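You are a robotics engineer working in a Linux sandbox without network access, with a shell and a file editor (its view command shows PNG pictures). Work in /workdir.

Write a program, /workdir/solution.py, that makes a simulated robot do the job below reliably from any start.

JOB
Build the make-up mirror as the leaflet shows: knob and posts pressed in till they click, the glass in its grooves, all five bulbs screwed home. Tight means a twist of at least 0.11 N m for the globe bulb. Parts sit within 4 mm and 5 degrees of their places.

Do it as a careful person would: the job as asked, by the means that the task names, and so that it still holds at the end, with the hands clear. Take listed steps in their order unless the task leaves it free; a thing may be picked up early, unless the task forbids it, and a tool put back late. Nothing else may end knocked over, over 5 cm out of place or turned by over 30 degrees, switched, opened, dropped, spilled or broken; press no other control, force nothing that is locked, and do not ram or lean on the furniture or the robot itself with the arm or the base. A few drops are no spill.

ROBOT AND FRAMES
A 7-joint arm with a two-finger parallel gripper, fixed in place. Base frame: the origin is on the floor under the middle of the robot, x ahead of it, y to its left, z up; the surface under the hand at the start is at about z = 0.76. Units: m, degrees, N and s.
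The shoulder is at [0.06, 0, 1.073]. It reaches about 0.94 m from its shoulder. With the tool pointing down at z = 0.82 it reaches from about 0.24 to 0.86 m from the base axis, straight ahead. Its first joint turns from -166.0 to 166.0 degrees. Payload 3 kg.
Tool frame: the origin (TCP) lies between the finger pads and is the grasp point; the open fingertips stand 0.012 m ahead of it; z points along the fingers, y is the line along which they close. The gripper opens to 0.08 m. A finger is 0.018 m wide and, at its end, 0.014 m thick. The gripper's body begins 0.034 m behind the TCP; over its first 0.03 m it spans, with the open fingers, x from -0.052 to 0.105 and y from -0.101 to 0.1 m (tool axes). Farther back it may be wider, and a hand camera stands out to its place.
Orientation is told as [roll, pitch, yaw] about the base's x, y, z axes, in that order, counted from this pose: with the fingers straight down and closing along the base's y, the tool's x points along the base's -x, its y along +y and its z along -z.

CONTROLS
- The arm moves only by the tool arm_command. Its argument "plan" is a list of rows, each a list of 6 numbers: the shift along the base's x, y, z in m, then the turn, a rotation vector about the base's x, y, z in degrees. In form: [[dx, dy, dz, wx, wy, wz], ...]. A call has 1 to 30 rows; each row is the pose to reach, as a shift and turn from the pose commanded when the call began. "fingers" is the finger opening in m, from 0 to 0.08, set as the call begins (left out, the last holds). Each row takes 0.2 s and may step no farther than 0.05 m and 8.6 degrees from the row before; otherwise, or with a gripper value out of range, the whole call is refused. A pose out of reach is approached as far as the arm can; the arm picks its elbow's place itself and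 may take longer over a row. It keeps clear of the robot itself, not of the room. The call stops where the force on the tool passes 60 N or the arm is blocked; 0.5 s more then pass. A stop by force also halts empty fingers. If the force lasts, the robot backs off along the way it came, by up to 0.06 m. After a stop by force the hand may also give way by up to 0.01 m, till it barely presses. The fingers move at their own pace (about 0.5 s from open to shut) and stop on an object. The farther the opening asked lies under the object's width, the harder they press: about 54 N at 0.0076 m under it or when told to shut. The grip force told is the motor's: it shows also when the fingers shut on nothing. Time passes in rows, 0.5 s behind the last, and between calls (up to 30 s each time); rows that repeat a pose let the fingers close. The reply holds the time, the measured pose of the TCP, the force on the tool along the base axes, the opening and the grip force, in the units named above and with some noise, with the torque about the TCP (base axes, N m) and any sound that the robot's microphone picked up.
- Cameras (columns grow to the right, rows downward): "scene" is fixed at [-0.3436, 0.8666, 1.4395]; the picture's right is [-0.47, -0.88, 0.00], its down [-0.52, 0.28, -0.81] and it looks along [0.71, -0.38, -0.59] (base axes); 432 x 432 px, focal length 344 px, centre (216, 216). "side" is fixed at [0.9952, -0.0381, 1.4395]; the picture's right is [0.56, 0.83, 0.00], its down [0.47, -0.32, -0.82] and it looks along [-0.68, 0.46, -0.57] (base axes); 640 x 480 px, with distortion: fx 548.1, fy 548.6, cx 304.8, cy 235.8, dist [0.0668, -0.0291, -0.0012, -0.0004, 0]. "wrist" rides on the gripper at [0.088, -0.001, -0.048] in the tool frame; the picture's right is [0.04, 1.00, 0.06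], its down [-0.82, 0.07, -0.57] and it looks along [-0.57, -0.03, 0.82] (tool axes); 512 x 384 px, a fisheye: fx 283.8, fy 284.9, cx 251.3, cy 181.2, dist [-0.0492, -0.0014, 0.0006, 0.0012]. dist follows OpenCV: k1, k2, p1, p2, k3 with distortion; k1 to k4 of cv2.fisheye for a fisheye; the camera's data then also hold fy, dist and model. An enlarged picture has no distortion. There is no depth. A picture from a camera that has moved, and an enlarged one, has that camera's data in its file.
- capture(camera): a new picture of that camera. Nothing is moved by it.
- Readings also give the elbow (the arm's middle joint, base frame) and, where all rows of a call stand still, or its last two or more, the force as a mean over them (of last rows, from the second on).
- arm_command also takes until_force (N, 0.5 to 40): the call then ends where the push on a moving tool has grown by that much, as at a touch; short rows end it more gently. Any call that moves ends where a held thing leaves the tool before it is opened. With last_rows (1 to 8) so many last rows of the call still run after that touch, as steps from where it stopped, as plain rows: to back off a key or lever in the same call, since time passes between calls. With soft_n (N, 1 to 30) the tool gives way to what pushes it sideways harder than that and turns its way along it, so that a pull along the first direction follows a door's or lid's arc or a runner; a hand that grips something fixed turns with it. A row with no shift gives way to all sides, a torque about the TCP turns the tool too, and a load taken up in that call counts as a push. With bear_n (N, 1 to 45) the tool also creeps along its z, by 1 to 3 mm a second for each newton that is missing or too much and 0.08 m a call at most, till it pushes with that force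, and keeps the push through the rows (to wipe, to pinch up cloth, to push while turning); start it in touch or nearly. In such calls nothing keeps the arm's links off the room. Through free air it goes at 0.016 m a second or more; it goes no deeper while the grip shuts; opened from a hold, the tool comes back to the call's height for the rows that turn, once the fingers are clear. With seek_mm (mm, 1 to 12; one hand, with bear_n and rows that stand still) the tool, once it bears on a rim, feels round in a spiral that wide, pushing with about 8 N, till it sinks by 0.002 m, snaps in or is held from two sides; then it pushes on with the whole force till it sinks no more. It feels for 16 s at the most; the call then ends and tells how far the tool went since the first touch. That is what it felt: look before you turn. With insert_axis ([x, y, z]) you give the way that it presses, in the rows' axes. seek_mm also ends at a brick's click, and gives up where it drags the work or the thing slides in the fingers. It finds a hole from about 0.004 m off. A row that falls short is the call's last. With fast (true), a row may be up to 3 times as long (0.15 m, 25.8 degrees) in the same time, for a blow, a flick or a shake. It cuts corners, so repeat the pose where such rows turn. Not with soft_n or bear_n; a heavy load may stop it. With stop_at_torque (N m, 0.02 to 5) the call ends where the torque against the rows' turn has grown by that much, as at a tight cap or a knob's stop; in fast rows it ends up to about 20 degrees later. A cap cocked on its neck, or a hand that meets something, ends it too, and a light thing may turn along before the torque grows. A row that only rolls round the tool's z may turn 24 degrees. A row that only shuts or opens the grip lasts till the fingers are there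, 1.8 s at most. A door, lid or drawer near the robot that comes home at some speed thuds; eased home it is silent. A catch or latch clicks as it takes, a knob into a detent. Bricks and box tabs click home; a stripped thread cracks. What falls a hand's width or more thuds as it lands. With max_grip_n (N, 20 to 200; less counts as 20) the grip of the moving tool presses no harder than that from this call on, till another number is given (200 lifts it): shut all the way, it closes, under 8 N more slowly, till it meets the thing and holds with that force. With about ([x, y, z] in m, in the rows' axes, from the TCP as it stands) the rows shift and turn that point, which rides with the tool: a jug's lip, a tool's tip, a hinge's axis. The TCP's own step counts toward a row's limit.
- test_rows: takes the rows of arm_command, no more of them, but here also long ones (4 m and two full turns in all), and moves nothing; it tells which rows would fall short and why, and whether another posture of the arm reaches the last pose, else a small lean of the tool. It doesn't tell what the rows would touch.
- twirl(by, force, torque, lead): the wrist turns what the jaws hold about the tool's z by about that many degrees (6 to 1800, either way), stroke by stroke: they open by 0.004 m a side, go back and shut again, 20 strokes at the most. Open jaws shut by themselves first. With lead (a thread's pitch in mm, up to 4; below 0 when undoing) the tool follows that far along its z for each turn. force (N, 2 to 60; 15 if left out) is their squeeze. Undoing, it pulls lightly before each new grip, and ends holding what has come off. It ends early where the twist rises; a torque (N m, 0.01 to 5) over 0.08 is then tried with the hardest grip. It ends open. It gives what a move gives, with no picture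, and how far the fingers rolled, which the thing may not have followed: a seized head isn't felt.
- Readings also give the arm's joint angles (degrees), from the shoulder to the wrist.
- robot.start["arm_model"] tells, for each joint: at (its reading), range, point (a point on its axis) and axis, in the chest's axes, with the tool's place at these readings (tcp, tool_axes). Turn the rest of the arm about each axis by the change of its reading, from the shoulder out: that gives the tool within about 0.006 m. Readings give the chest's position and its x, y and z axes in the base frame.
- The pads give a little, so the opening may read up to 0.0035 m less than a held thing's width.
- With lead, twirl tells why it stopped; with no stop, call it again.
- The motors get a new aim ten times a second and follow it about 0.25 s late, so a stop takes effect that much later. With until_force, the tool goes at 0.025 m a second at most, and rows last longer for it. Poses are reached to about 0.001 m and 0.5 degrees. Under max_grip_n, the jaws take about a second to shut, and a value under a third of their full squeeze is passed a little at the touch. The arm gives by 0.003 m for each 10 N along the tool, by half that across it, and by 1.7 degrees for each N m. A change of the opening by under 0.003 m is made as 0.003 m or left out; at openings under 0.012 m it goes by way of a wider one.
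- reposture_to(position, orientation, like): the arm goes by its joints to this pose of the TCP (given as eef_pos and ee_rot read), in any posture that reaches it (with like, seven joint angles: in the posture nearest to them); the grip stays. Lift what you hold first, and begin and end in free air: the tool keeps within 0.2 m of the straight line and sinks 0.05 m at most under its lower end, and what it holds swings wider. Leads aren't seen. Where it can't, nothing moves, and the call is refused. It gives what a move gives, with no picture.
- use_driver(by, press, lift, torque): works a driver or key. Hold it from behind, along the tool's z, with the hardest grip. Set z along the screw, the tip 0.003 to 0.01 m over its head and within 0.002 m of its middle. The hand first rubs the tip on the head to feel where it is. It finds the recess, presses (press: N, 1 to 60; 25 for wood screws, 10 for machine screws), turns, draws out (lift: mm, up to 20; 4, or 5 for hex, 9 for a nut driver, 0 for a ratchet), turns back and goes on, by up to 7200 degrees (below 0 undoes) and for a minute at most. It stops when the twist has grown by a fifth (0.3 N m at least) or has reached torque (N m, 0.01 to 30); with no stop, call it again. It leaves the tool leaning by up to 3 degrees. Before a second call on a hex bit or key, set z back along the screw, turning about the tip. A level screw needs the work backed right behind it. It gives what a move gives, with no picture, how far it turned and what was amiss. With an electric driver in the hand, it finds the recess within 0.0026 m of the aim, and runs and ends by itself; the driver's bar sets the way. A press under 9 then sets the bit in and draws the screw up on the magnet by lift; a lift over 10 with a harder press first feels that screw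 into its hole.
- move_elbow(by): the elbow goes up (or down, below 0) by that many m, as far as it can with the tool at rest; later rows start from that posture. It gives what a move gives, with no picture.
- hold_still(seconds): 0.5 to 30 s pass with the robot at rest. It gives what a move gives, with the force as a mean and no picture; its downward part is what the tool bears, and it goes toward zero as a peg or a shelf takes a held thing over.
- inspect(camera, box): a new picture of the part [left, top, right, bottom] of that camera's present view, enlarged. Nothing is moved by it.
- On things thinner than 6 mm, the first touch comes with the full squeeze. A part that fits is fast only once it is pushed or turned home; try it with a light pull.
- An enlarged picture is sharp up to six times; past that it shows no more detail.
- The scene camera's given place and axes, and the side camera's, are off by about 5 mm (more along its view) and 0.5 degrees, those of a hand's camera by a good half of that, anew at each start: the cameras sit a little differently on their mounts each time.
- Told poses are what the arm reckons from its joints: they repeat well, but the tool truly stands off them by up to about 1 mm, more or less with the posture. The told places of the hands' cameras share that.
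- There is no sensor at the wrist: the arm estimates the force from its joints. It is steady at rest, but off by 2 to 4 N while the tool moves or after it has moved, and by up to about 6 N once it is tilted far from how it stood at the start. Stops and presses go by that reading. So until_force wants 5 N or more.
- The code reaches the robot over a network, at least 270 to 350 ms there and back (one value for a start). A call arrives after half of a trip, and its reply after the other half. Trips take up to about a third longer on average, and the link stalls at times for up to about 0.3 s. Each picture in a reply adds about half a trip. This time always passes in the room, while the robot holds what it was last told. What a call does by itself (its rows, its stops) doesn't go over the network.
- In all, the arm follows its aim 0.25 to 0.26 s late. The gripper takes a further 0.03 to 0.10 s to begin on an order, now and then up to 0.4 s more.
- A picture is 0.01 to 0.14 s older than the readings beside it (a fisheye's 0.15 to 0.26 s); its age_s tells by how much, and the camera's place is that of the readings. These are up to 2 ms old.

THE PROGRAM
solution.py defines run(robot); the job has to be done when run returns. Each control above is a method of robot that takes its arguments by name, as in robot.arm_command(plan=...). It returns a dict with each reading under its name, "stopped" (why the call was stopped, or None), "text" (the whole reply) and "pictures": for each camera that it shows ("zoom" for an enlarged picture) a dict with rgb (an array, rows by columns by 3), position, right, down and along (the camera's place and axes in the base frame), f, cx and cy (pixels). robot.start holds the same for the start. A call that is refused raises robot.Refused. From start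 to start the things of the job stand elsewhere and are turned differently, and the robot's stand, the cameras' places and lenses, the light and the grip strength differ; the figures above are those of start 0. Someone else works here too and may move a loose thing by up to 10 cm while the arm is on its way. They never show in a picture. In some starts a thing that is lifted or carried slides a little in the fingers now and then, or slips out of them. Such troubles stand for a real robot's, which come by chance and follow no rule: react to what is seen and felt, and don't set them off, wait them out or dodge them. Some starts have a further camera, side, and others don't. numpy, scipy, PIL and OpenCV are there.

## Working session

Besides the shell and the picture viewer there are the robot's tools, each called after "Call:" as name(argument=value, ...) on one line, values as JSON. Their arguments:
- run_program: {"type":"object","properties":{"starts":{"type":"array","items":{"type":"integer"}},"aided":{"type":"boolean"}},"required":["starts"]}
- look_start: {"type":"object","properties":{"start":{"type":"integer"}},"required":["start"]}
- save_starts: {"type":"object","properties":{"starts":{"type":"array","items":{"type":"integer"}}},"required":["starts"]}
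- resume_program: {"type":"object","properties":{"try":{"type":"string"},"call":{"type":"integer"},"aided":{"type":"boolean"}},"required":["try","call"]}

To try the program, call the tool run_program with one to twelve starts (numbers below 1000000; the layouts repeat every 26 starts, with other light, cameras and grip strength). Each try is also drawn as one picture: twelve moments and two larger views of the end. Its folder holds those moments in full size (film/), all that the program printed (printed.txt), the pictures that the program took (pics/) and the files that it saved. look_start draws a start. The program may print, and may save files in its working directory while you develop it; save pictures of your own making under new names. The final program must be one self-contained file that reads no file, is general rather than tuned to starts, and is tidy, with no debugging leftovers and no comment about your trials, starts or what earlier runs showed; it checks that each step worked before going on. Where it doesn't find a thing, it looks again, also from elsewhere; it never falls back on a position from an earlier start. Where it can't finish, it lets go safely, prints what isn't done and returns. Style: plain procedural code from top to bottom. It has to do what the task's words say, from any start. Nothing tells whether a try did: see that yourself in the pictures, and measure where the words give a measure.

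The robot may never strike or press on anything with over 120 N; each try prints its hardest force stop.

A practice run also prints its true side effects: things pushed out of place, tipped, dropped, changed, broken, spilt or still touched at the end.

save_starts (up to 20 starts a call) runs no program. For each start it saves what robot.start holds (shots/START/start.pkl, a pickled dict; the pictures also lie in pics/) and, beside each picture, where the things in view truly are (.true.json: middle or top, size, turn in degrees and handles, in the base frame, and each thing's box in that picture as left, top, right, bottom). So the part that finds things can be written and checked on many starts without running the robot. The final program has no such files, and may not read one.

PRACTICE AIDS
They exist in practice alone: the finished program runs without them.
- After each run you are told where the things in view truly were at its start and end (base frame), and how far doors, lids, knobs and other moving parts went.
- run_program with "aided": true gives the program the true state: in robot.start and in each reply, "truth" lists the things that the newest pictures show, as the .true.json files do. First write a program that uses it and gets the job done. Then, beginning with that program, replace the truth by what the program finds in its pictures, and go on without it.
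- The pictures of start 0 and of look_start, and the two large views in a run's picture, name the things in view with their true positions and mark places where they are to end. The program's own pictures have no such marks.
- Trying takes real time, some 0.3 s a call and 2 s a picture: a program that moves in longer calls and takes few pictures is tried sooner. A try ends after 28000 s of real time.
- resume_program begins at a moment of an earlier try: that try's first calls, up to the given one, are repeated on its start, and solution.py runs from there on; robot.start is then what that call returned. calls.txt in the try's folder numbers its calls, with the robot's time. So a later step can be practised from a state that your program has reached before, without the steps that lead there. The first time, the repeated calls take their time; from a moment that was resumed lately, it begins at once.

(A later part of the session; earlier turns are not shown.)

Call:
resume_program(try="039_start24", call=187, aided=true)

```text
start 24: the program crashed; ended at 487 s after 47 calls; force stops 0; side effects: none; picture: runs/041_start24/film.png
truly, at the start (base frame, m): mirror base middle [0.317, 0.552, 0.792], turned -47.0 degrees; mirror glass middle [0.065, 0.687, 0.833], turned 30.0 degrees; bulb rail middle [0.387, 0.261, 0.79], turned -47.0 degrees; dimmer knob middle [0.19, 0.53, 0.781], turned 127.0 degrees; grooved post middle [0.22, 0.705, 0.851], turned 133.0 degrees; grooved post middle [0.462, 0.443, 0.851], turned -53.0 degrees; globe bulb middle [0.53, 0.234, 0.786], turned 25.0 degrees; globe bulb middle [0.457, 0.328, 0.803], turned -47.0 degrees; globe bulb middle [0.229, 0.407, 0.786], turned -62.0 degrees; globe bulb middle [0.635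, 0.342, 0.786], turned -71.0 degrees; globe bulb middle [0.587, 0.446, 0.782], turned -132.0 degrees; face wash tube cap middle [0.65, 0.239, 0.8], turned 131.0 degrees; face wash tube middle [0.715, 0.296, 0.784], turned 131.0 degrees
truly, at the end (base frame, m): mirror base middle [0.321, 0.553, 0.792], turned -47.0 degrees; mirror glass middle [0.066, 0.687, 0.833], turned 30.0 degrees; bulb rail middle [0.388, 0.262, 0.79], turned -47.0 degrees; dimmer knob middle [0.299, 0.532, 0.81], turned 144.0 degrees; grooved post middle [0.176, 0.572, 0.851], turned 40.0 degrees; grooved post middle [0.462, 0.443, 0.851], turned -53.0 degrees; globe bulb middle [0.531, 0.234, 0.786], turned 25.0 degrees; globe bulb middle [0.458, 0.328, 0.803], turned -47.0 degrees; globe bulb middle [0.229, 0.407, 0.786], turned -62.0 degrees; globe bulb middle [0.636, 0.342, 0.786], turned -71.0 degrees; globe bulb middle [0.587, 0.446, 0.782], turned -133.0 degrees; teal work board middle [0.281, 0.519, 0.781], turned -47.0 degrees; remover pad middle [0.331, 0.611, 0.772], its own corners [[0.335, 0.637, 0.772], [0.305, 0.615, 0.773], [0.328, 0.585, 0.772], [0.358, 0.607, 0.772]], 100% lying open; make-up mirror leaflet middle [0.492, 0.808, 1.059], turned -57.0 degrees; upper vanity chest drawer middle [0.495, 0.81, 0.871], slid to 0.0 (shut 0.0, open 0.15); hand cream tube cap middle [0.512, 0.784, 0.801], turned 33.0 degrees
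truly, parts that move: upper vanity chest drawer slides from 0 (shut) to 150 (open) mm: 0 at the start, 0 to 0 on the way, 0 at the end; swing mirror turns from -15 (shut) to 18 (open) degrees: 0 at the start, 0 to 0 on the way, 0 at the end; lower vanity chest drawer slides from 0 (shut) to 150 (open) mm: 0 at the start, 0 to 0 on the way, 0 at the end
resumed; pose off [ 0.2 -0.1 -0.1]
   setting aside post 2 (-143.1 -186.1 9.0 | -88.5 -10.9 -173.0) to (-122.4 -135.7 0.0 | -0.0 0.0 -0.5)
   grasp post 2 13.3 (-153.0 -105.7 14.1 | 0.8 0.1 -83.0)
   locate post 2 (-162.6 -32.3 11.8 | 89.2 11.5 -172.2) change (0.6 0.6 155.0 | -169.5 -57.7 38.1) 0.89 [0.79 0.43 0.88 0.46]
   grasp post 2 8.5 (-144.7 -172.2 18.7 | 49.6 6.0 -82.5)
   locate post 2 (-161.5 -32.1 8.0 | 87.8 10.6 -172.8) change (-1.1 3.8 -0.0 | 1.6 0.4 -0.1) 0.95 [0.81 0.47 0.72 0.38]
   gripped 19.3 of 19.3 off [ 0.02 -0.06 -0.34] [-1.6 -0.6 -0.7]
   in hand post 2 (0.2 -1.5 -0.6 | -0.6 -0.1 0.0) 0.96 truth-est [ 0.7 -0.1  0.8] tilt 1/1
   lowered post 2 (0.1 -0.4 0.1 | -0.2 -0.1 0.1) [ 3.8 -0.8 -1.4] 
   locate post 2 (-121.4 -134.7 0.1 | -0.1 -0.1 136.6) change (-0.2 -1.1 -0.0 | 0.2 0.3 2.0) 1.00 
== post 2 aside: call 221, t 455, real 76
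   grasp post 2 1.2 (-121.5 -134.4 141.1 | -0.1 -0.1 -133.4)
   locate post 2 (-120.9 -135.1 0.3 | -0.6 -0.1 135.0) change (-0.6 -0.1 0.2 | 0.3 0.3 -1.6) 0.92 
   grasp post 2 1.2 (-121.1 -133.7 141.3 | -0.6 -0.1 -135.0)
   locate post 2 (-120.9 -135.0 0.1 | -0.6 -0.1 135.1) change (0.0 -0.0 -0.1 | -0.0 0.0 0.0) 0.71 
   gripped 19.3 of 19.3 off [ 0.16 -0.4  -0.28] [0.5 0.6 0.3]
== post 2 held: call 232, t 482, real 99
Traceback (most recent call last):
  File "solution.py", line 2036, in run
    put_in('post 2',point); make_fast('post 2')
    ~~~~~~^^^^^^^^^^^^^^^^
  File "solution.py", line 1742, in put_in
    see_seat(kind, point, turn((kind == 'bulb') * swing(axes[:, 2], -EZ)) @ axes)
    ~~~~~~~~^^^^^^^^^^^^^^^^^^^^^^^^^^^^^^^^^^^^^^^^^^^^^^^^^^^^^^^^^^^^^^^^^^^^^
  File "solution.py", line 1702, in see_seat
    go_and_see(hosts[0], rims, axes, 0.17 if kind in ('knob', 'bulb') else 0.24)
    ~~~~~~~~~~^^^^^^^^^^^^^^^^^^^^^^^^^^^^^^^^^^^^^^^^^^^^^^^^^^^^^^^^^^^^^^^^^^
  File "solution.py", line 816, in go_and_see
    return travel(poses[index])
  File "solution.py", line 792, in travel
    raise RuntimeError(f"the arm did not get there ({ARM['stopped'] or 'out of reach'})")
RuntimeError: the arm did not get there (stopped in row 13: the held thing left the tool; the commanded pose is now the measured one)
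```

```bash
cd /workdir && ls && wc -l src/*.py && ls runs | tail -20
```

```text
bak
dev
pics
runs
shots
solution.py
src
start0
tmp
  101 src/a_head.py
  122 src/b_arm.py
  113 src/c_cam.py
  252 src/d_parts.py
   87 src/e_fit.py
  132 src/f_move.py
  329 src/g_find.py
  377 src/h_hand.py
  161 src/i_room.py
  146 src/j_steps.py
  100 src/k_run.py
 1920 total
034_start29
034_start30
034_start31
034_start37
034_start39
034_start41
034_start42
035_start20
035_start21
035_start22
035_start23
035_start24
035_start25
035_start45
036_start22
037_start24
038_start24
039_start24
040_start24
041_start24
```

```bash
cd /workdir && mkdir -p bak/src_8 && cp src/*.py bak/src_8/ && cat src/a_head.py src/b_arm.py src/c_cam.py
```

```text
"""Builds the make-up mirror: knob, two posts, glass, bulb rail and five bulbs.

A pose is a pair (position in m, 3 x 3 matrix of axes) in the base frame. The drawings of
the parts are in mm; they are scaled by the kit's size, which is measured on the mirror base.
"""
import functools

import cv2
import numpy as np
from scipy import ndimage
from scipy.spatial import cKDTree
from scipy.spatial.transform import Rotation

MM = 0.001
EX, EY, EZ = np.eye(3)
LEVEL = np.eye(3)
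TOOL_DOWN = np.diag([-1.0, 1.0, -1.0])
TABLE_HEIGHT = 0.76  # roughly; the true height is measured
SEATING_TORQUE, TIGHT_TORQUE = 0.06, 0.11  # N m
HARDEST_PUSH = 52    # N
STROKE = 108         # degrees; in a wider turn the open fingers would catch on the next bulb
LIFT = 0.026         # takes any part out of its holder
TRIES = 6            # for each part
PARTS = ['knob', 'post 1', 'post 2', 'glass', 'rail', *(f'bulb {k}' for k in range(1, 6))]

ARM = {}    # the robot, its last readings and what it holds
KIT = {}    # the kit's size and the surroundings
PLACE = {}  # the last seen pose of each part, by name


# ------------------------------------------------------------------ geometry

def unit(vector):
    return vector / np.maximum(np.linalg.norm(vector, axis=-1, keepdims=True), 1e-12)


def length(vector):
    return float(np.linalg.norm(vector))


def turn(vector):
    """The matrix of a rotation vector in degrees."""
    return cv2.Rodrigues(np.radians(np.asarray(vector, float)))[0]


def turn_of(matrix):
    return Rotation.from_matrix(matrix).as_rotvec(degrees=True)


def swing(start, end):
    """The shortest rotation vector that takes one direction to another."""
    across = np.cross(start, end)
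    return unit(across) * np.degrees(np.arctan2(length(across), start @ end))


def heading(vector):
    return np.degrees(np.arctan2(vector[..., 1], vector[..., 0]))


def wrapped(angle, low=-180.0):
    return (angle - low) % 360 + low


def compose(outer, inner):
    return outer[0] + outer[1] @ inner[0], outer[1] @ inner[1]


def inverse(pose):
    back = np.linalg.inv(pose[1])
    return -back @ pose[0], back


def shifted(pose, shift):
    return pose[0] + shift, pose[1]


def spun(pose, yaw, point=None):
    """A pose turned about the vertical through a point, or through itself."""
    point = pose[0] if point is None else point
    return point + turn(yaw * EZ) @ (pose[0] - point), turn(yaw * EZ) @ pose[1]


def levelled(pose):
    return pose[0], turn(swing(pose[1][:, 2], EZ)) @ pose[1]


def tilt_of(direction):
    return np.degrees(np.arccos(np.clip(direction[..., 2], -1, 1)))


def on_part(pose, points):
    """Points of a part's drawing, in the base frame."""
    return pose[0] + np.asarray(points, float) @ pose[1].T * (KIT['scale'] * MM)


def tool_axes(yaw, pitch=0.0, roll=0.0):
    return turn(yaw * EZ) @ turn(pitch * EY) @ turn(roll * EX) @ TOOL_DOWN


def grid(*ranges):
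    return np.stack(np.meshgrid(*ranges, indexing='ij'), axis=-1).astype(float)
# ------------------------------------------------------------------ arm

def note(reply, aim=None):
    """Keeps a reply's readings. Tells whether the call ran to its end."""
    roll, pitch, yaw = reply['ee_rot']
    pose = np.array(reply['eef_pos']), tool_axes(yaw, pitch, roll)
    whole = not reply['stopped'] and 'out of reach' not in reply['text']
    ARM.update(pose=pose, aim=pose, width=reply['width'], force=np.array(reply['ft_force']),
               joints=np.array(reply['joint angles']), stopped=reply['stopped'])
    ARM['heard'] += str(reply.get('heard', ''))
    if aim is not None and whole:
        error = pose[0] - aim[0]
        twist = turn_of(pose[1] @ aim[1].T)
        loaded = length(ARM['force']) > 8
        share = 0.0 if loaded else 0.3 if length(error) < 1.5 * MM and length(twist) < 1 else 1.0
        ARM['aim'] = aim[0] + share * error, turn(share * twist) @ aim[1]
    return whole


def as_rows(poses):
    position, axes = ARM['aim']
    return [np.r_[p - position, turn_of(r @ axes.T)].tolist() for p, r in poses]


def follow(poses, **options):
    for first in range(0, len(poses), 20):
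        part = poses[first:first + 20]
        if not note(ARM['robot'].arm_command(plan=as_rows(part), **options), part[-1]):
            return False
    return True


def set_fingers(width, squeeze=200):
    follow([ARM['aim']], fingers=float(width), max_grip_n=squeeze)


def linkage(angles):
    """The joints' points and axes and the tool's pose, for rows of joint angles."""
    model = ARM['model']
    axes, shift = np.tile(LEVEL, (len(angles), 1, 1)), np.tile(ARM['chest'], (len(angles), 1))
    points, spins = [], []
    for joint in range(7):
        points.append(axes @ model['point'][joint] + shift)
        spins.append(axes @ model['axis'][joint])
        change = angles[:, joint, None] - model['at'][joint]
        step = Rotation.from_rotvec(spins[-1] * change, degrees=True).as_matrix()
        axes, shift = step @ axes, np.einsum('nij,nj->ni', step, shift - points[-1]) + points[-1]
    return (np.stack(points, 1), np.stack(spins, 1),
            axes @ model['tcp'] + shift, axes @ model['tool_axes'].T)


def postures(poses):
    """Elbow-up joint angles for tool poses, and the degrees left to the nearest limit."""
    positions, axes = (np.array(part) for part in zip(*poses))
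    angles = np.tile([0.0, 15, 0, 115, 0, 50, 0], (len(poses), 1))
    angles[:, 0] = heading(positions - ARM['shoulder'])
    upright = axes @ TOOL_DOWN
    yaw = np.degrees(np.arctan2(upright[:, 1, 0] - upright[:, 0, 1],
                                upright[:, 0, 0] + upright[:, 1, 1]))
    angles[:, 6] = wrapped(angles[:, 0] - yaw, -225)
    for _ in range(25):
        points, spins, tcp, tool = linkage(angles)
        error = np.hstack([positions - tcp, 0.3 * np.radians(turn_of(axes @ tool.swapaxes(1, 2)))])
        effect = np.concatenate([np.cross(spins, tcp[:, None] - points), 0.3 * spins], axis=2)
        damped = effect.swapaxes(1, 2) @ effect + 2e-4 * np.eye(6)
        change = np.degrees(effect @ np.linalg.solve(damped, error[..., None]))[..., 0]
        angles += change / np.maximum(1, np.abs(change).max(1, keepdims=True) / 15)
    low, high = ARM['model']['range'].T.copy()
    low[3] = 34  # the elbow is straight a little below this
    slack = np.minimum(angles - low, high - angles).min(1)
    return angles, np.where(np.abs(error).max(1) < MM, slack, -99)


def path(start, end, step=0.04, eased=True):
    """Poses along a straight line, rolling the way round that the last joint allows."""
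    angles = postures([start, end])[0]
    if start is ARM['aim']:
        angles[0] = ARM['joints']
    sweep = wrapped(heading(end[0] - ARM['shoulder']) - heading(start[0] - ARM['shoulder']))
    lean = swing(start[1][:, 2], end[1][:, 2])
    roll = turn_of((turn(lean) @ start[1]).T @ end[1])[2]
    roll = wrapped(roll, angles[1, 6] - angles[0, 6] - sweep - 180)
    rows = max(length(end[0] - start[0]) / step, np.hypot(length(lean), roll) / 8)
    count = max(1, int(np.ceil(rows * (1.5 if eased else 1))))
    shares = np.arange(1, count + 1) / count
    if eased:
        shares = shares ** 2 * (3 - 2 * shares)
    return [(start[0] + s * (end[0] - start[0]), turn(s * lean) @ start[1] @ turn(s * roll * EZ))
            for s in shares]


def raise_elbow():
    """Brings the arm back to the posture that is planned with, in steps that leave the tool at rest."""
    aim = ARM['aim']
    wanted = postures([aim])[0][0]
    angles = Rotation.from_matrix(aim[1] @ TOOL_DOWN).as_euler('xyz', degrees=True)
    steps = round(np.abs(wanted - ARM['joints']).max() / 14)
    for like in np.linspace(ARM['joints'], wanted, steps + 1)[1:]:
        try:
            note(ARM['robot'].reposture_to(position=aim[0].tolist(), orientation=angles.tolist(),
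                                           like=like.tolist()), aim)
        except ARM['robot'].Refused:
            print('   reposture refused', ARM['joints'], wanted)  #D
            return


def glide(pose, step=0.04):
    return follow(path(ARM['aim'], pose, step))


def creep(pose, step=0.004, force=6):
    """Goes slowly toward a pose. Tells whether it got there without touching anything."""
    return follow(path(ARM['aim'], pose, step, eased=False), until_force=force)


def within_reach(pose):
    """The pose, drawn in or out and turned about the vertical as far as the arm needs it."""
    outward = unit((pose[0] - ARM['shoulder']) * [1, 1, 0])
    changes = grid(np.arange(-15, 8) * 0.02, [0, -25, 25, -50, 50]).reshape(-1, 2)
    changes = changes[np.argsort(np.abs(changes) @ [1, 0.001])]
    poses = [(pose[0] + shift * outward, turn(yaw * EZ) @ pose[1]) for shift, yaw in changes]
    return poses[np.argmax(np.minimum(postures(poses)[1], 12))]
# ------------------------------------------------------------------ cameras

def hand_blocks(width):
    """The fingers and the hand as boxes in the tool frame: middle and half sizes in mm."""
    half = width / MM / 2
    blocks = [block for side in (-1, 1) for block in (
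        ([0, side * (half + 7.2), 2.5], [9.2, 7.2, 9.2]),
        ([0, side * (half + 14.5), -10], [10, 5, 4]),
        ([0, side * (half + 19), -24], [10.5, 6.5, 10]))]
    blocks += [([0, 0, -46], [23, 101, 12]), ([0, 0, -82], [31, 103, 24]),
               ([-41, 0, -64], [12, 18, 19]), ([0, -68, -122], [29, 27, 18]),
               ([56, 0, -80], [26, 8, 14]), (ARM['camera'][0] / MM + [3, 0, -7], [10, 18, 8]),
               (ARM['camera'][0] / MM + [7, 0, -19], [19, 18, 12])]
    return np.array(blocks, float)


def hand_screens(tool):
    """The boxes that ride on the hand and hide things from its camera; what it holds comes last."""
    screens = [(tool[0] + tool[1] @ middle, tool[1], half + 0.5 * MM)
               for middle, half in hand_blocks(ARM['width'])[:7] * MM]
    if ARM['held']:
        screens.append(box_of(ARM['held'], compose(tool, ARM['grip'])))
    return screens


def make_view(picture, on_hand=True):
    left, _, right = np.linalg.svd(np.array([picture[k] for k in ('right', 'down', 'along')]).T)
    return {'rgb': picture['rgb'], 'tone': np.sqrt(picture['rgb'].astype(np.float32) + 8),
            'told': (np.array(picture['position']), left @ right), 'on_hand': on_hand,
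            'focal': np.array([picture['f'], picture.get('fy', picture['f'])]),
            'centre': np.array([picture['cx'], picture['cy']]) - 0.5,
            'model': picture.get('model'), 'dist': picture.get('dist'),
            'screens': hand_screens(ARM['pose']) if on_hand else []}


def view_from(tool):
    """The hand camera's data as they would be at a pose of the tool."""
    return dict(ARM['lens'], told=compose(tool, ARM['camera']), screens=hand_screens(tool))


def eye_of(view):
    """The camera's pose, with the error of the hand camera's mount taken out."""
    mount = ARM['mount'] * view['on_hand']
    return compose(view['told'], (mount[:3] * MM, turn(mount[3:])))


def lens_gain(view, square):
    terms = {'fisheye': 4, 'radial': 2}.get(view['model'], 0)
    return 1 + sum(view['dist'][k] * square ** (k + 1) for k in range(terms))


def project(view, points):
    eye, axes = eye_of(view)
    local = (points - eye) @ axes
    off_axis = np.hypot(local[..., 0], local[..., 1]) + 1e-12
    if view['model'] == 'fisheye':
        spread = np.arctan2(off_axis, local[..., 2])
    else:
        spread = np.minimum(off_axis / np.maximum(local[..., 2], 1e-6), 1.6 if view['model'] else 1e3)
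    gain = spread * lens_gain(view, spread ** 2) / off_axis
    return local[..., :2] * gain[..., None] * view['focal'] + view['centre']


def in_picture(view, pixels, border=3):
    return np.all((pixels >= border) & (pixels < np.array(view['rgb'].shape[1::-1]) - 1 - border), -1)


def sample(image, pixels, blend=cv2.INTER_LINEAR):
    return cv2.remap(image, pixels.astype(np.float32), None, blend, borderMode=cv2.BORDER_REPLICATE)


def in_sight(view, points, screens=()):
    """Which points lie in the picture, hidden neither by the hand nor by the given boxes."""
    eye = eye_of(view)[0]
    seen = in_picture(view, project(view, points))
    for middle, axes, half in [*view['screens'], *screens]:
        start, way = (eye - middle) @ axes, (points - eye) @ axes + 1e-12
        near, far = (-half - start) / way, (half - start) / way
        enters, leaves = np.minimum(near, far).max(-1), np.maximum(near, far).min(-1)
        seen &= ~((enters < leaves) & (enters < 1) & (leaves > 0))
    return seen


def wide_view(camera='wrist'):
    return make_view(ARM['robot'].capture(camera=camera)['pictures'][camera], camera == 'wrist')


def close_view(point, radius):
    """An enlarged picture of the hand camera round a point."""
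    lens = view_from(ARM['pose'])
    size = np.array(lens['rgb'].shape[1::-1])
    half = np.clip(lens['focal'][0] * np.arctan(radius / length(point - eye_of(lens)[0])), 30, 170)
    middle = np.clip(project(lens, point), half, size - half)
    box = [int(value) for value in np.r_[middle - half, middle + half]]
    return make_view(ARM['robot'].inspect(camera='wrist', box=box)['pictures']['zoom'])


def wake(robot):
    """Takes in the robot's state at the start."""
    start = robot.start
    for table in (ARM, KIT, PLACE):
        table.clear()
    model = {key: np.array(value, float) for key, value in start['arm_model'].items()}
    chest = np.array(start['chest position'])
    ARM.update(robot=robot, model=model, chest=chest, shoulder=chest + model['point'][0],
               mount=np.zeros(6), heard='', held=None)
    KIT.update(scale=1.0, room=np.zeros((0, 3)), surveys=0, surveyed=False, measured=False, missing=[],
               fitted={'base': np.zeros(3)}, screwed=set(), fast={'base'}, clipped=False, failed=[])
    note(start)
    picture = start['pictures']['wrist']
    told = np.array(picture['position']), np.array([picture[k] for k in ('right', 'down', 'along')]).T
    ARM['camera'] = compose(inverse(ARM['pose']), told)
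    ARM['lens'] = make_view(picture)
```

```bash
cd /workdir && cat src/g_find.py
```

```text
# ------------------------------------------------------------------ finding things

def tealness(rgb):
    red, green, blue = np.moveaxis(rgb.astype(np.float32), -1, 0)
    return (np.minimum(green, 1.15 * blue) - red) / (green + red + 20)


def rough_board(views):
    """Where the teal board lies, with its y away from the robot, or None."""
    step = 8 * MM
    ground = grid(np.arange(-0.6, 1.3, step), np.arange(-1.3, 1.3, step), [TABLE_HEIGHT])[:, :, 0]
    teal = np.zeros(ground.shape[:2], np.float32)
    for view in views:
        shade = np.clip(sample(tealness(view['rgb']), project(view, ground)), -0.1, 0.1)
        teal += shade * in_sight(view, ground) / 0.1
    spots = grid(np.arange(-58, 59), np.arange(-58, 59), [0])[:, :, 0] * step / MM
    within_reach = np.linalg.norm(ground[..., :2], axis=-1) < 0.9
    found = []
    for yaw in range(0, 180, 2):
        outside = (np.abs(spots @ turn(yaw * EZ))[..., :2] - BOARD[:2]).max(-1)
        inner, outer = (outside < 0) & (outside > -40), (outside > 0) & (outside < 40)
        match = cv2.filter2D(teal, -1, inner / inner.sum() - outer / outer.sum()) * within_reach
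        found.append((match.max(), yaw, ground.reshape(-1, 3)[match.argmax()]))
    match, yaw, middle = max(found)
    away = turn(yaw * EZ)[:, 1] @ middle > 0
    return (middle, turn((yaw if away else yaw - 180) * EZ)) if match > 0.7 else None


def look_for_board():
    """Finds the board in the fixed cameras' pictures, or else by looking round with the hand."""
    views = [wide_view(camera) for camera in ARM['robot'].start['pictures']]
    here = ARM['aim']
    for yaw in (30, 60, 0, -40, -80, 0):
        board = rough_board(views)
        if board:
            PLACE['board'] = board
            return
        if not glide(spun(shifted(here, (TABLE_HEIGHT + 0.4 - here[0][2]) * EZ), yaw, ARM['shoulder']), 0.02):
            break
        views.append(wide_view())
    raise LookupError('the work board is not to be seen')


def edge_map(views, points, screens):
    """The edges that the pictures show on a level plane: two layers for the run of the level
    ones, and one for those that stand upright."""
    total, weights = 0, 0.7
    for view in views:
        steep = unit(eye_of(view)[0] - points)[..., 2]
        tables = (project(view, points), in_sight(view, points, screens) * np.clip(steep, 0, 1) ** 2,
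                  unit(np.dstack(np.gradient(steep))))
        pixels, weight, rays = (cv2.resize(table.astype(np.float32), None, fx=5, fy=5) for table in tables)
        tone = cv2.GaussianBlur(sample(view['tone'], pixels), (0, 0), 0.7)
        slope = cv2.Sobel(tone, -1, 0, 1, scale=0.25) + 1j * cv2.Sobel(tone, -1, 1, 0, scale=0.25)
        run = -(slope ** 2).sum(2)
        run *= weight / (np.abs(run) + 0.3)
        upright = run * (rays[..., 0] - 1j * rays[..., 1]) ** 2
        total, weights = total + np.array([run.real, run.imag, upright.real]), weights + weight
    return ndimage.gaussian_filter(total / weights, (0, 0.8, 0.8))


def candidates(views, drawing, area, half_size, yaws, count, screens=()):
    """The upright poses in a level area at which a drawing matches best."""
    step, scale = 1.5 * MM, KIT['scale'] * MM
    ground = grid(*(np.arange(-n, n + 1) for n in np.round(np.divide(half_size, 5 * step))), [0])
    ground = area[0] + 5 * step * ground[:, :, 0] @ area[1].T
    level, upright = drawing(np.array([0.01, 0.01, 1e4])), drawing(np.array([500, 500, 1e4]))
    level, upright = level[np.abs(level[:, 5]) < 0.1], upright[np.abs(upright[:, 5]) > 0.9]
    # An edge that runs on beyond the part's ends belongs to something else and counts against it.
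    beyond = np.ptp(level[:, 0]) * np.eye(6)[0]
    votes = np.r_[np.repeat([-0.5, 1, -0.5], len(level)), np.ones(len(upright))]
    level = np.vstack([level - beyond, level, level + beyond])
    edges = np.vstack([level, upright])
    layers = np.r_[(level[:, 2].max() - level[:, 2]) // 8, -1 - upright[:, 2] // 40]
    maps = {layer: edge_map(views, ground + edges[layers == layer, 2].mean() * scale * EZ, screens)
            for layer in set(layers)}
    if len(upright):
        maps[-1] = np.mean([maps.pop(layer) for layer in set(layers[layers < 0])], axis=0)
    best, best_yaw = -1, 0
    for yaw in yaws:
        cells = np.round(edges[:, :3] @ turn(yaw * EZ).T * scale / step).astype(int)[:, :2]
        doubled, half = np.radians(2 * (heading(edges[:, 3:]) + yaw)), np.abs(cells).max(0)
        runs, match = [votes * np.cos(doubled), votes * np.sin(doubled), votes], 0
        for layer, channel in [(layer, k) for layer in maps for k in ((2,) if layer < 0 else (0, 1))]:
            stencil, chosen = np.zeros(2 * half + 1), np.maximum(layers, -1) == layer
            np.add.at(stencil, tuple((cells + half)[chosen].T), runs[channel][chosen])
            match = match + cv2.filter2D(maps[layer][channel], -1, stencil)
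        best, best_yaw = np.maximum(best, match), np.where(match > best, yaw, best_yaw)
    peaks = np.argwhere(best == ndimage.maximum_filter(best, 9))
    peaks = peaks[np.argsort(-best[tuple(peaks.T)])[:count]]
    return [compose(area, (np.r_[peak - (np.array(best.shape) - 1) / 2, 0] * step,
                           turn(best_yaw[tuple(peak)] * EZ))) for peak in peaks]


def surface_points(views):
    """Points on patterned surfaces, from pictures that were taken close to each other."""
    eye, axes = eye_of(views[0])
    spread = grid(np.linspace(-0.66, 0.66, 80), np.linspace(-0.86, 0.86, 104))[..., ::-1]
    angle = np.linalg.norm(spread, axis=-1, keepdims=True)
    rays = np.dstack([spread * np.sinc(angle / np.pi), np.cos(angle)]) @ axes.T
    patterns = [view['tone'] - cv2.GaussianBlur(view['tone'], (0, 0), 4) for view in views]
    nearness, costs = np.linspace(0.05, 4.5, 110), []
    for near in nearness:
        first, *others = (sample(pattern, cv2.resize(project(view, eye + rays / near), None, fx=4, fy=4))
                          for view, pattern in zip(views, patterns))
        costs.append(cv2.blur(sum((other - first) ** 2 for other in others).sum(2), (8, 8))[2::4, 2::4])
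    costs = np.array(costs)
    best = costs.argmin(0)
    rival = np.where(np.abs(np.arange(len(costs))[:, None, None] - best) > 4, costs, np.inf).min(0)
    contrast = cv2.blur(sum(slope ** 2 for slope in np.gradient(first, axis=(0, 1))).sum(2), (4, 4))[2::4, 2::4]
    sure = (rival > 2 * costs.min(0) + 0.02) & (contrast > 0.2 * ndimage.maximum_filter(contrast, 5))
    agree = sum(np.roll(sure, step, (0, 1)) & (np.abs(np.roll(best, step, (0, 1)) - best) <= 1)
                for step in grid(range(-1, 2), range(-1, 2)).reshape(-1, 2).astype(int))
    return (eye + rays / nearness[best][..., None])[sure & (agree >= 3)]


def colour_at(views, point, screens):
    colours = [sample(view['rgb'], project(view, point)[None, None])[0, 0]
               for view in views if in_sight(view, point, screens)]
    return np.median(colours, axis=0) if len(colours) > 1 else np.zeros(3)


def right_colour(kind, views, pose, screens):
    """Bulbs are white; the knob and the posts are brass."""
    red, green, blue = colour_at(views, box_of(kind, pose)[0], screens)
    if kind == 'bulb':
        return min(red, green, blue) > max(40, 0.68 * max(red, green, blue))
    return kind not in ('knob', 'post') or red > 1.3 * blue


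def aim_bulb(views, middle, screens):
    """A bulb's pose round its globe's middle."""
    poses = [(middle, turn(yaw * EZ) @ turn(tilt * EY)) for yaw in range(0, 360, 15) for tilt in (70, 90)]
    if middle[2] - PLACE['board'][0][2] > 28 * MM:
        poses.append((middle, LEVEL))
    for reaches, kept in (((3, 2), 5), ((2, 1.5, 1), 1)):
        finds = [fit(views, bulb_edges, pose, [0.5, 0.5, 0.5, 8, 8, 12], reaches, screens=screens)
                 for pose in poses]
        poses = [pose for pose, _ in ranked(views, bulb_edges, finds, screens)[:kept]]
    return poses[0]


def post_guesses(upright):
    """How a post with this top may stand: turned either way, upright or leaning in a holder."""
    top, poses = on_part(upright, POST[2] * EZ), [upright]
    for foot in on_part(PLACE['board'], POCKETS):
        lean = swing(EZ, unit(top - foot))
        if 2 < length(lean) < 25:
            poses.append((foot, turn(lean) @ upright[1]))
    return [(foot, axes @ turn(yaw * EZ)) for foot, axes in poses for yaw in (0, 90)]


def find_parts(views, kind, count):
    """The poses of so many parts of a kind on and round the board or in open seats, or of fewer."""
    yaws = {'glass': range(180), 'rail': range(180), 'post': range(0, 180, 10)}.get(kind, [0])
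    drawing, heights, play = DRAWINGS[kind], [0], [4, 4, 0.5, 0, 0, 5]
    if kind == 'post':  # it may stick part way up in its holder
        heights, play = [0, 8], [4, 4, 2, 0.5, 0.5, 5]
    if kind == 'bulb':
        drawing, heights, play = globe_edges, [12, 19, 30, 40], [5, 5, 8, 0, 0, 0]
    screens, finds = screens_but(), []
    for height in heights:
        area = on_part(PLACE['board'], [50, 30, height]), PLACE['board'][1]
        for pose in candidates(views, drawing, area, (0.6, 0.33), yaws, 24, screens):
            finds += [fit(views, drawing, guess, play, (4, 3, 2, 1.5), screens=screens)
                      for guess in (post_guesses(pose) if kind == 'post' else [pose])]
    for point in vacant(kind) * (kind == next_step()):
        finds.append(fit(views, drawing, seat_at(point), [1] * 6, (4, 3, 2, 1.5), screens=screens))
    poses = []
    for pose, match in sorted(finds, key=lambda found: -found[1]):
        apart = all(length(pose[0] - other[0]) > (0.07 if kind == 'post' else 0.025) for other in poses)
        if apart and len(poses) <= count and right_colour(kind, views, pose, screens): print('%s%.2f' % (kind[0] if len(poses) < count else '/', match), end=' ')  #D
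        if apart and (len(poses) == count or match < .36) and right_colour(kind, views, pose, screens): break  #D
        if len(poses) < count and match > 0.36 and apart and right_colour(kind, views, pose, screens):
            poses.append(aim_bulb(views, pose[0], screens) if kind == 'bulb' else pose)
    return poses


def find_fallen_post(views, name):
    """Notes where a post lies that has fallen over, flat or with one end on something."""
    screens, finds = screens_but(), []
    for roll, height in grid([0, 90], [8, 20]).reshape(-1, 2):
        lying = -POST[2] / 2 * EX, turn(90 * EY) @ turn(roll * EZ)
        drawing = functools.partial(moved_edges, fallen_post_edges, lying)
        area = on_part(PLACE['board'], [50, 30, height]), PLACE['board'][1]
        for pose in candidates(views, drawing, area, (0.6, 0.33), range(180), 12, screens):
            pose, match = fit(views, drawing, pose, [5, 4, 8, 0, 6, 3], (5, 4, 3, 2, 1.5), pose, screens)
            pose = on_part(pose, lying[0]), pose[1] @ lying[1]
            known = any(length(box_of(other, PLACE[other])[0] - box_of(name, pose)[0]) < 0.02
                        for other in loose_parts('post'))
            if match > 0.4 and not known and right_colour('post', views, pose, screens):
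                finds.append((pose, match))
    print('   fallen', [loc(pose) + '%.2f' % match for pose, match in finds])  #D
    if finds:
        PLACE[name] = best_of(finds)[0]


def move_mirror(pose):
    """Takes a new pose of the base, and moves all the fitted parts with it."""
    change = compose(pose, inverse(PLACE['base']))
    for part in KIT['fitted']:
        PLACE[part] = compose(change, PLACE[part])


def find_base(views):
    """Finds the mirror base and with it the board's height, the kit's size and the mount."""
    finds = []
    for height in range(-14, 23, 6):
        area = shifted(PLACE['board'], height * MM * EZ)
        for pose in candidates(views, base_edges, area, (0.36, 0.27), range(-44, 45, 2), 2):
            pose, match = fit(views, base_edges, pose, [10, 10, 10, 0, 0, 3], (6, 5, 4, 3, 2, 2, 1.5),
                              calibrate=True)
            finds.append(((pose, KIT['scale'], ARM['mount']), match))
            KIT['scale'], ARM['mount'] = 1.0, np.zeros(6)
    found, match = best_of(finds)
    print('   base %.2f' % match, found[1:])  #D
    if match < 0.4:
        raise LookupError('the mirror base is not to be seen')
    PLACE['base'], KIT['scale'], ARM['mount'] = found


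def find_mirror(views):
    """Finds the base again, with all that is fitted to it."""
    pose, match = best_of(
        fit(views, base_edges, pose, [5, 5, 0, 0, 0, 3], (4, 3, 2, 1.5, 1))
        for pose in candidates(views, base_edges, PLACE['base'], (0.3, 0.25), range(-88, 89, 2), 6))
    print('   mirror', loc(pose), '%.2f' % match)  #D
    if match < 0.3:
        raise LookupError('the mirror is not to be seen')
    move_mirror(pose)


def find_board(views):
    rough = np.r_[PLACE['board'][0][:2], PLACE['base'][0][2]], PLACE['board'][1]
    PLACE['board'] = best_of(fit(views, board_edges, (on_part(rough, [*shift, 0]), rough[1]),
                                 [20, 20, 0, 0, 0, 3], (16, 12, 8, 5, 3, 2))
                             for shift in grid([-15, 0, 15], [-8, 8]).reshape(-1, 2))[0]


def calibrate(wide_views):
    """Measures the base closely from all sides, with the hand tilted each way."""
    base, views = PLACE['base'], []
    middle, yaw = on_part(base, BASE[2] * EZ), heading(base[1][:, 1])
    for about, pitch, roll in ((175, 30, 0), (90, 10, 0), (0, 10, -28), (0, -18, 0), (0, 10, 28), (-70, 10, 0)):
        go_and_see('base', on_part(base, [*HOLES, SHAFT]), tool_axes(yaw + about, pitch, roll), 0.28)
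        views.append(close_view(middle, 0.14))
    before = KIT['scale'], ARM['mount']
    pose, match = fit(views + wide_views, base_edges, base, [10, 10, 10, 0, 0, 3],
                      (4, 3, 2, 2, 1.5, 1, 1, 0.7, 0.5), screens=screens_but('base'), calibrate=True)
    print('   calibrate %.2f' % match, KIT['scale'], ARM['mount'], pose[0] * 1000)  #D
    if match < 0.45:
        KIT['scale'], ARM['mount'] = before
        raise RuntimeError('the mirror base could not be measured')
    PLACE['base'], KIT['measured'] = pose, True


def map_room(sets):
    """Notes the surfaces off the board. What rises out of the pictures is taken to go on upward,
    and the unseen space high up behind the board counts as occupied."""
    points = np.vstack([surface_points(views) for views in sets])
    points = points[cKDTree(points).query(points, 5)[1]].mean(1)
    heights, beside = (points[:, 2] - PLACE['board'][0][2]) / MM, beside_board(points)
    chosen = (heights > 12) & (beside > 12) & (beside < 350)
    tall = points[chosen & (heights > 240)][::3]
    unseen = grid(range(-600, 801, 30), range(240, 361, 40), range(620, 801, 30)).reshape(-1, 3)
    KIT['room'] = np.vstack([points[chosen], *(tall + 0.03 * k * EZ for k in range(1, 8)),
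                             on_part(PLACE['board'], unseen)])


def scan_table(offset):
    """Pictures of the work from its front, in sets of three for depth, and from its back."""
    board, sets, views = PLACE['board'], [], []
    yaw, height = heading(board[1][:, 1]), 360 if ARM['held'] else 310
    for x in (400, 180, -40, -260):
        station = within_reach((on_part(board, [x + offset, -175, height]), tool_axes(yaw, -10)))
        travel(station)
        sets.append([wide_view()])
        for shift in ([-20, 0, 45], [-50, 0, 0]):
            glide(shifted(station, board[1] @ shift * MM))
            sets[-1].append(wide_view())
    map_room(sets)
    for x in (-270, -100, 70, 240, 410):
        stations = [within_reach((on_part(board, [x + offset, y, height]), tool_axes(yaw + 180, 15)))
                    for y in (60, 30, 0, -40, -80)]
        travel(stations[np.argmax(np.minimum(leeway(stations, ARM['width'], obstacles()), 17))])
        views.append(wide_view())
    return sets, [views[0] for views in sets] + views


def find_loose_parts(views):
    loose = [name for name in PARTS if name not in KIT['fitted'] and name != ARM['held']]
    for name in loose:
        PLACE.pop(name, None)
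    for kind in ('glass', 'rail', 'post', 'bulb', 'knob'):
        names = [name for name in loose if kind_of(name) == kind]
        if names:
            PLACE.update(zip(names, find_parts(views, kind, len(names))))
    for name in loose:
        if kind_of(name) == 'post' and name not in PLACE:
            find_fallen_post(views, name)
    for name in loose_parts():
        for point in vacant(kind_of(name)):
            if length(PLACE[name][0] - seat_at(point)[0]) < 8 * MM:
                note_fitted(name, point)


def survey():
    """Looks over the whole table, each time from slightly other places, and notes all parts."""
    KIT.update(surveys=KIT['surveys'] + 1, surveyed=False)
    if not KIT['measured']:
        look_for_board()
    sets, views = scan_table((-50, 0, 50)[KIT['surveys'] % 3])
    if KIT['measured']:
        find_mirror(views)
    else:
        find_base(views)
        find_board(views)
        for names in (['glass'], ['post 1', 'post 2']):
            PLACE.update(zip(names, find_parts(views, kind_of(names[0]), len(names))))
        calibrate(views)
    find_board(views)
    find_loose_parts(views)
    map_room(sets)
    parts = np.vstack([on_part(pose, skin_of(kind_of(name))) for name, pose in PLACE.items()])
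    KIT['room'] = KIT['room'][cKDTree(parts).query(KIT['room'])[0] > 18 * MM]
    missed, KIT['missing'] = KIT['missing'], [name for name in PARTS if name not in PLACE]
    if len(KIT['missing']) > len(missed):
        raise LookupError('not to be seen: ' + ', '.join(KIT['missing']))
    KIT['surveyed'] = True
```

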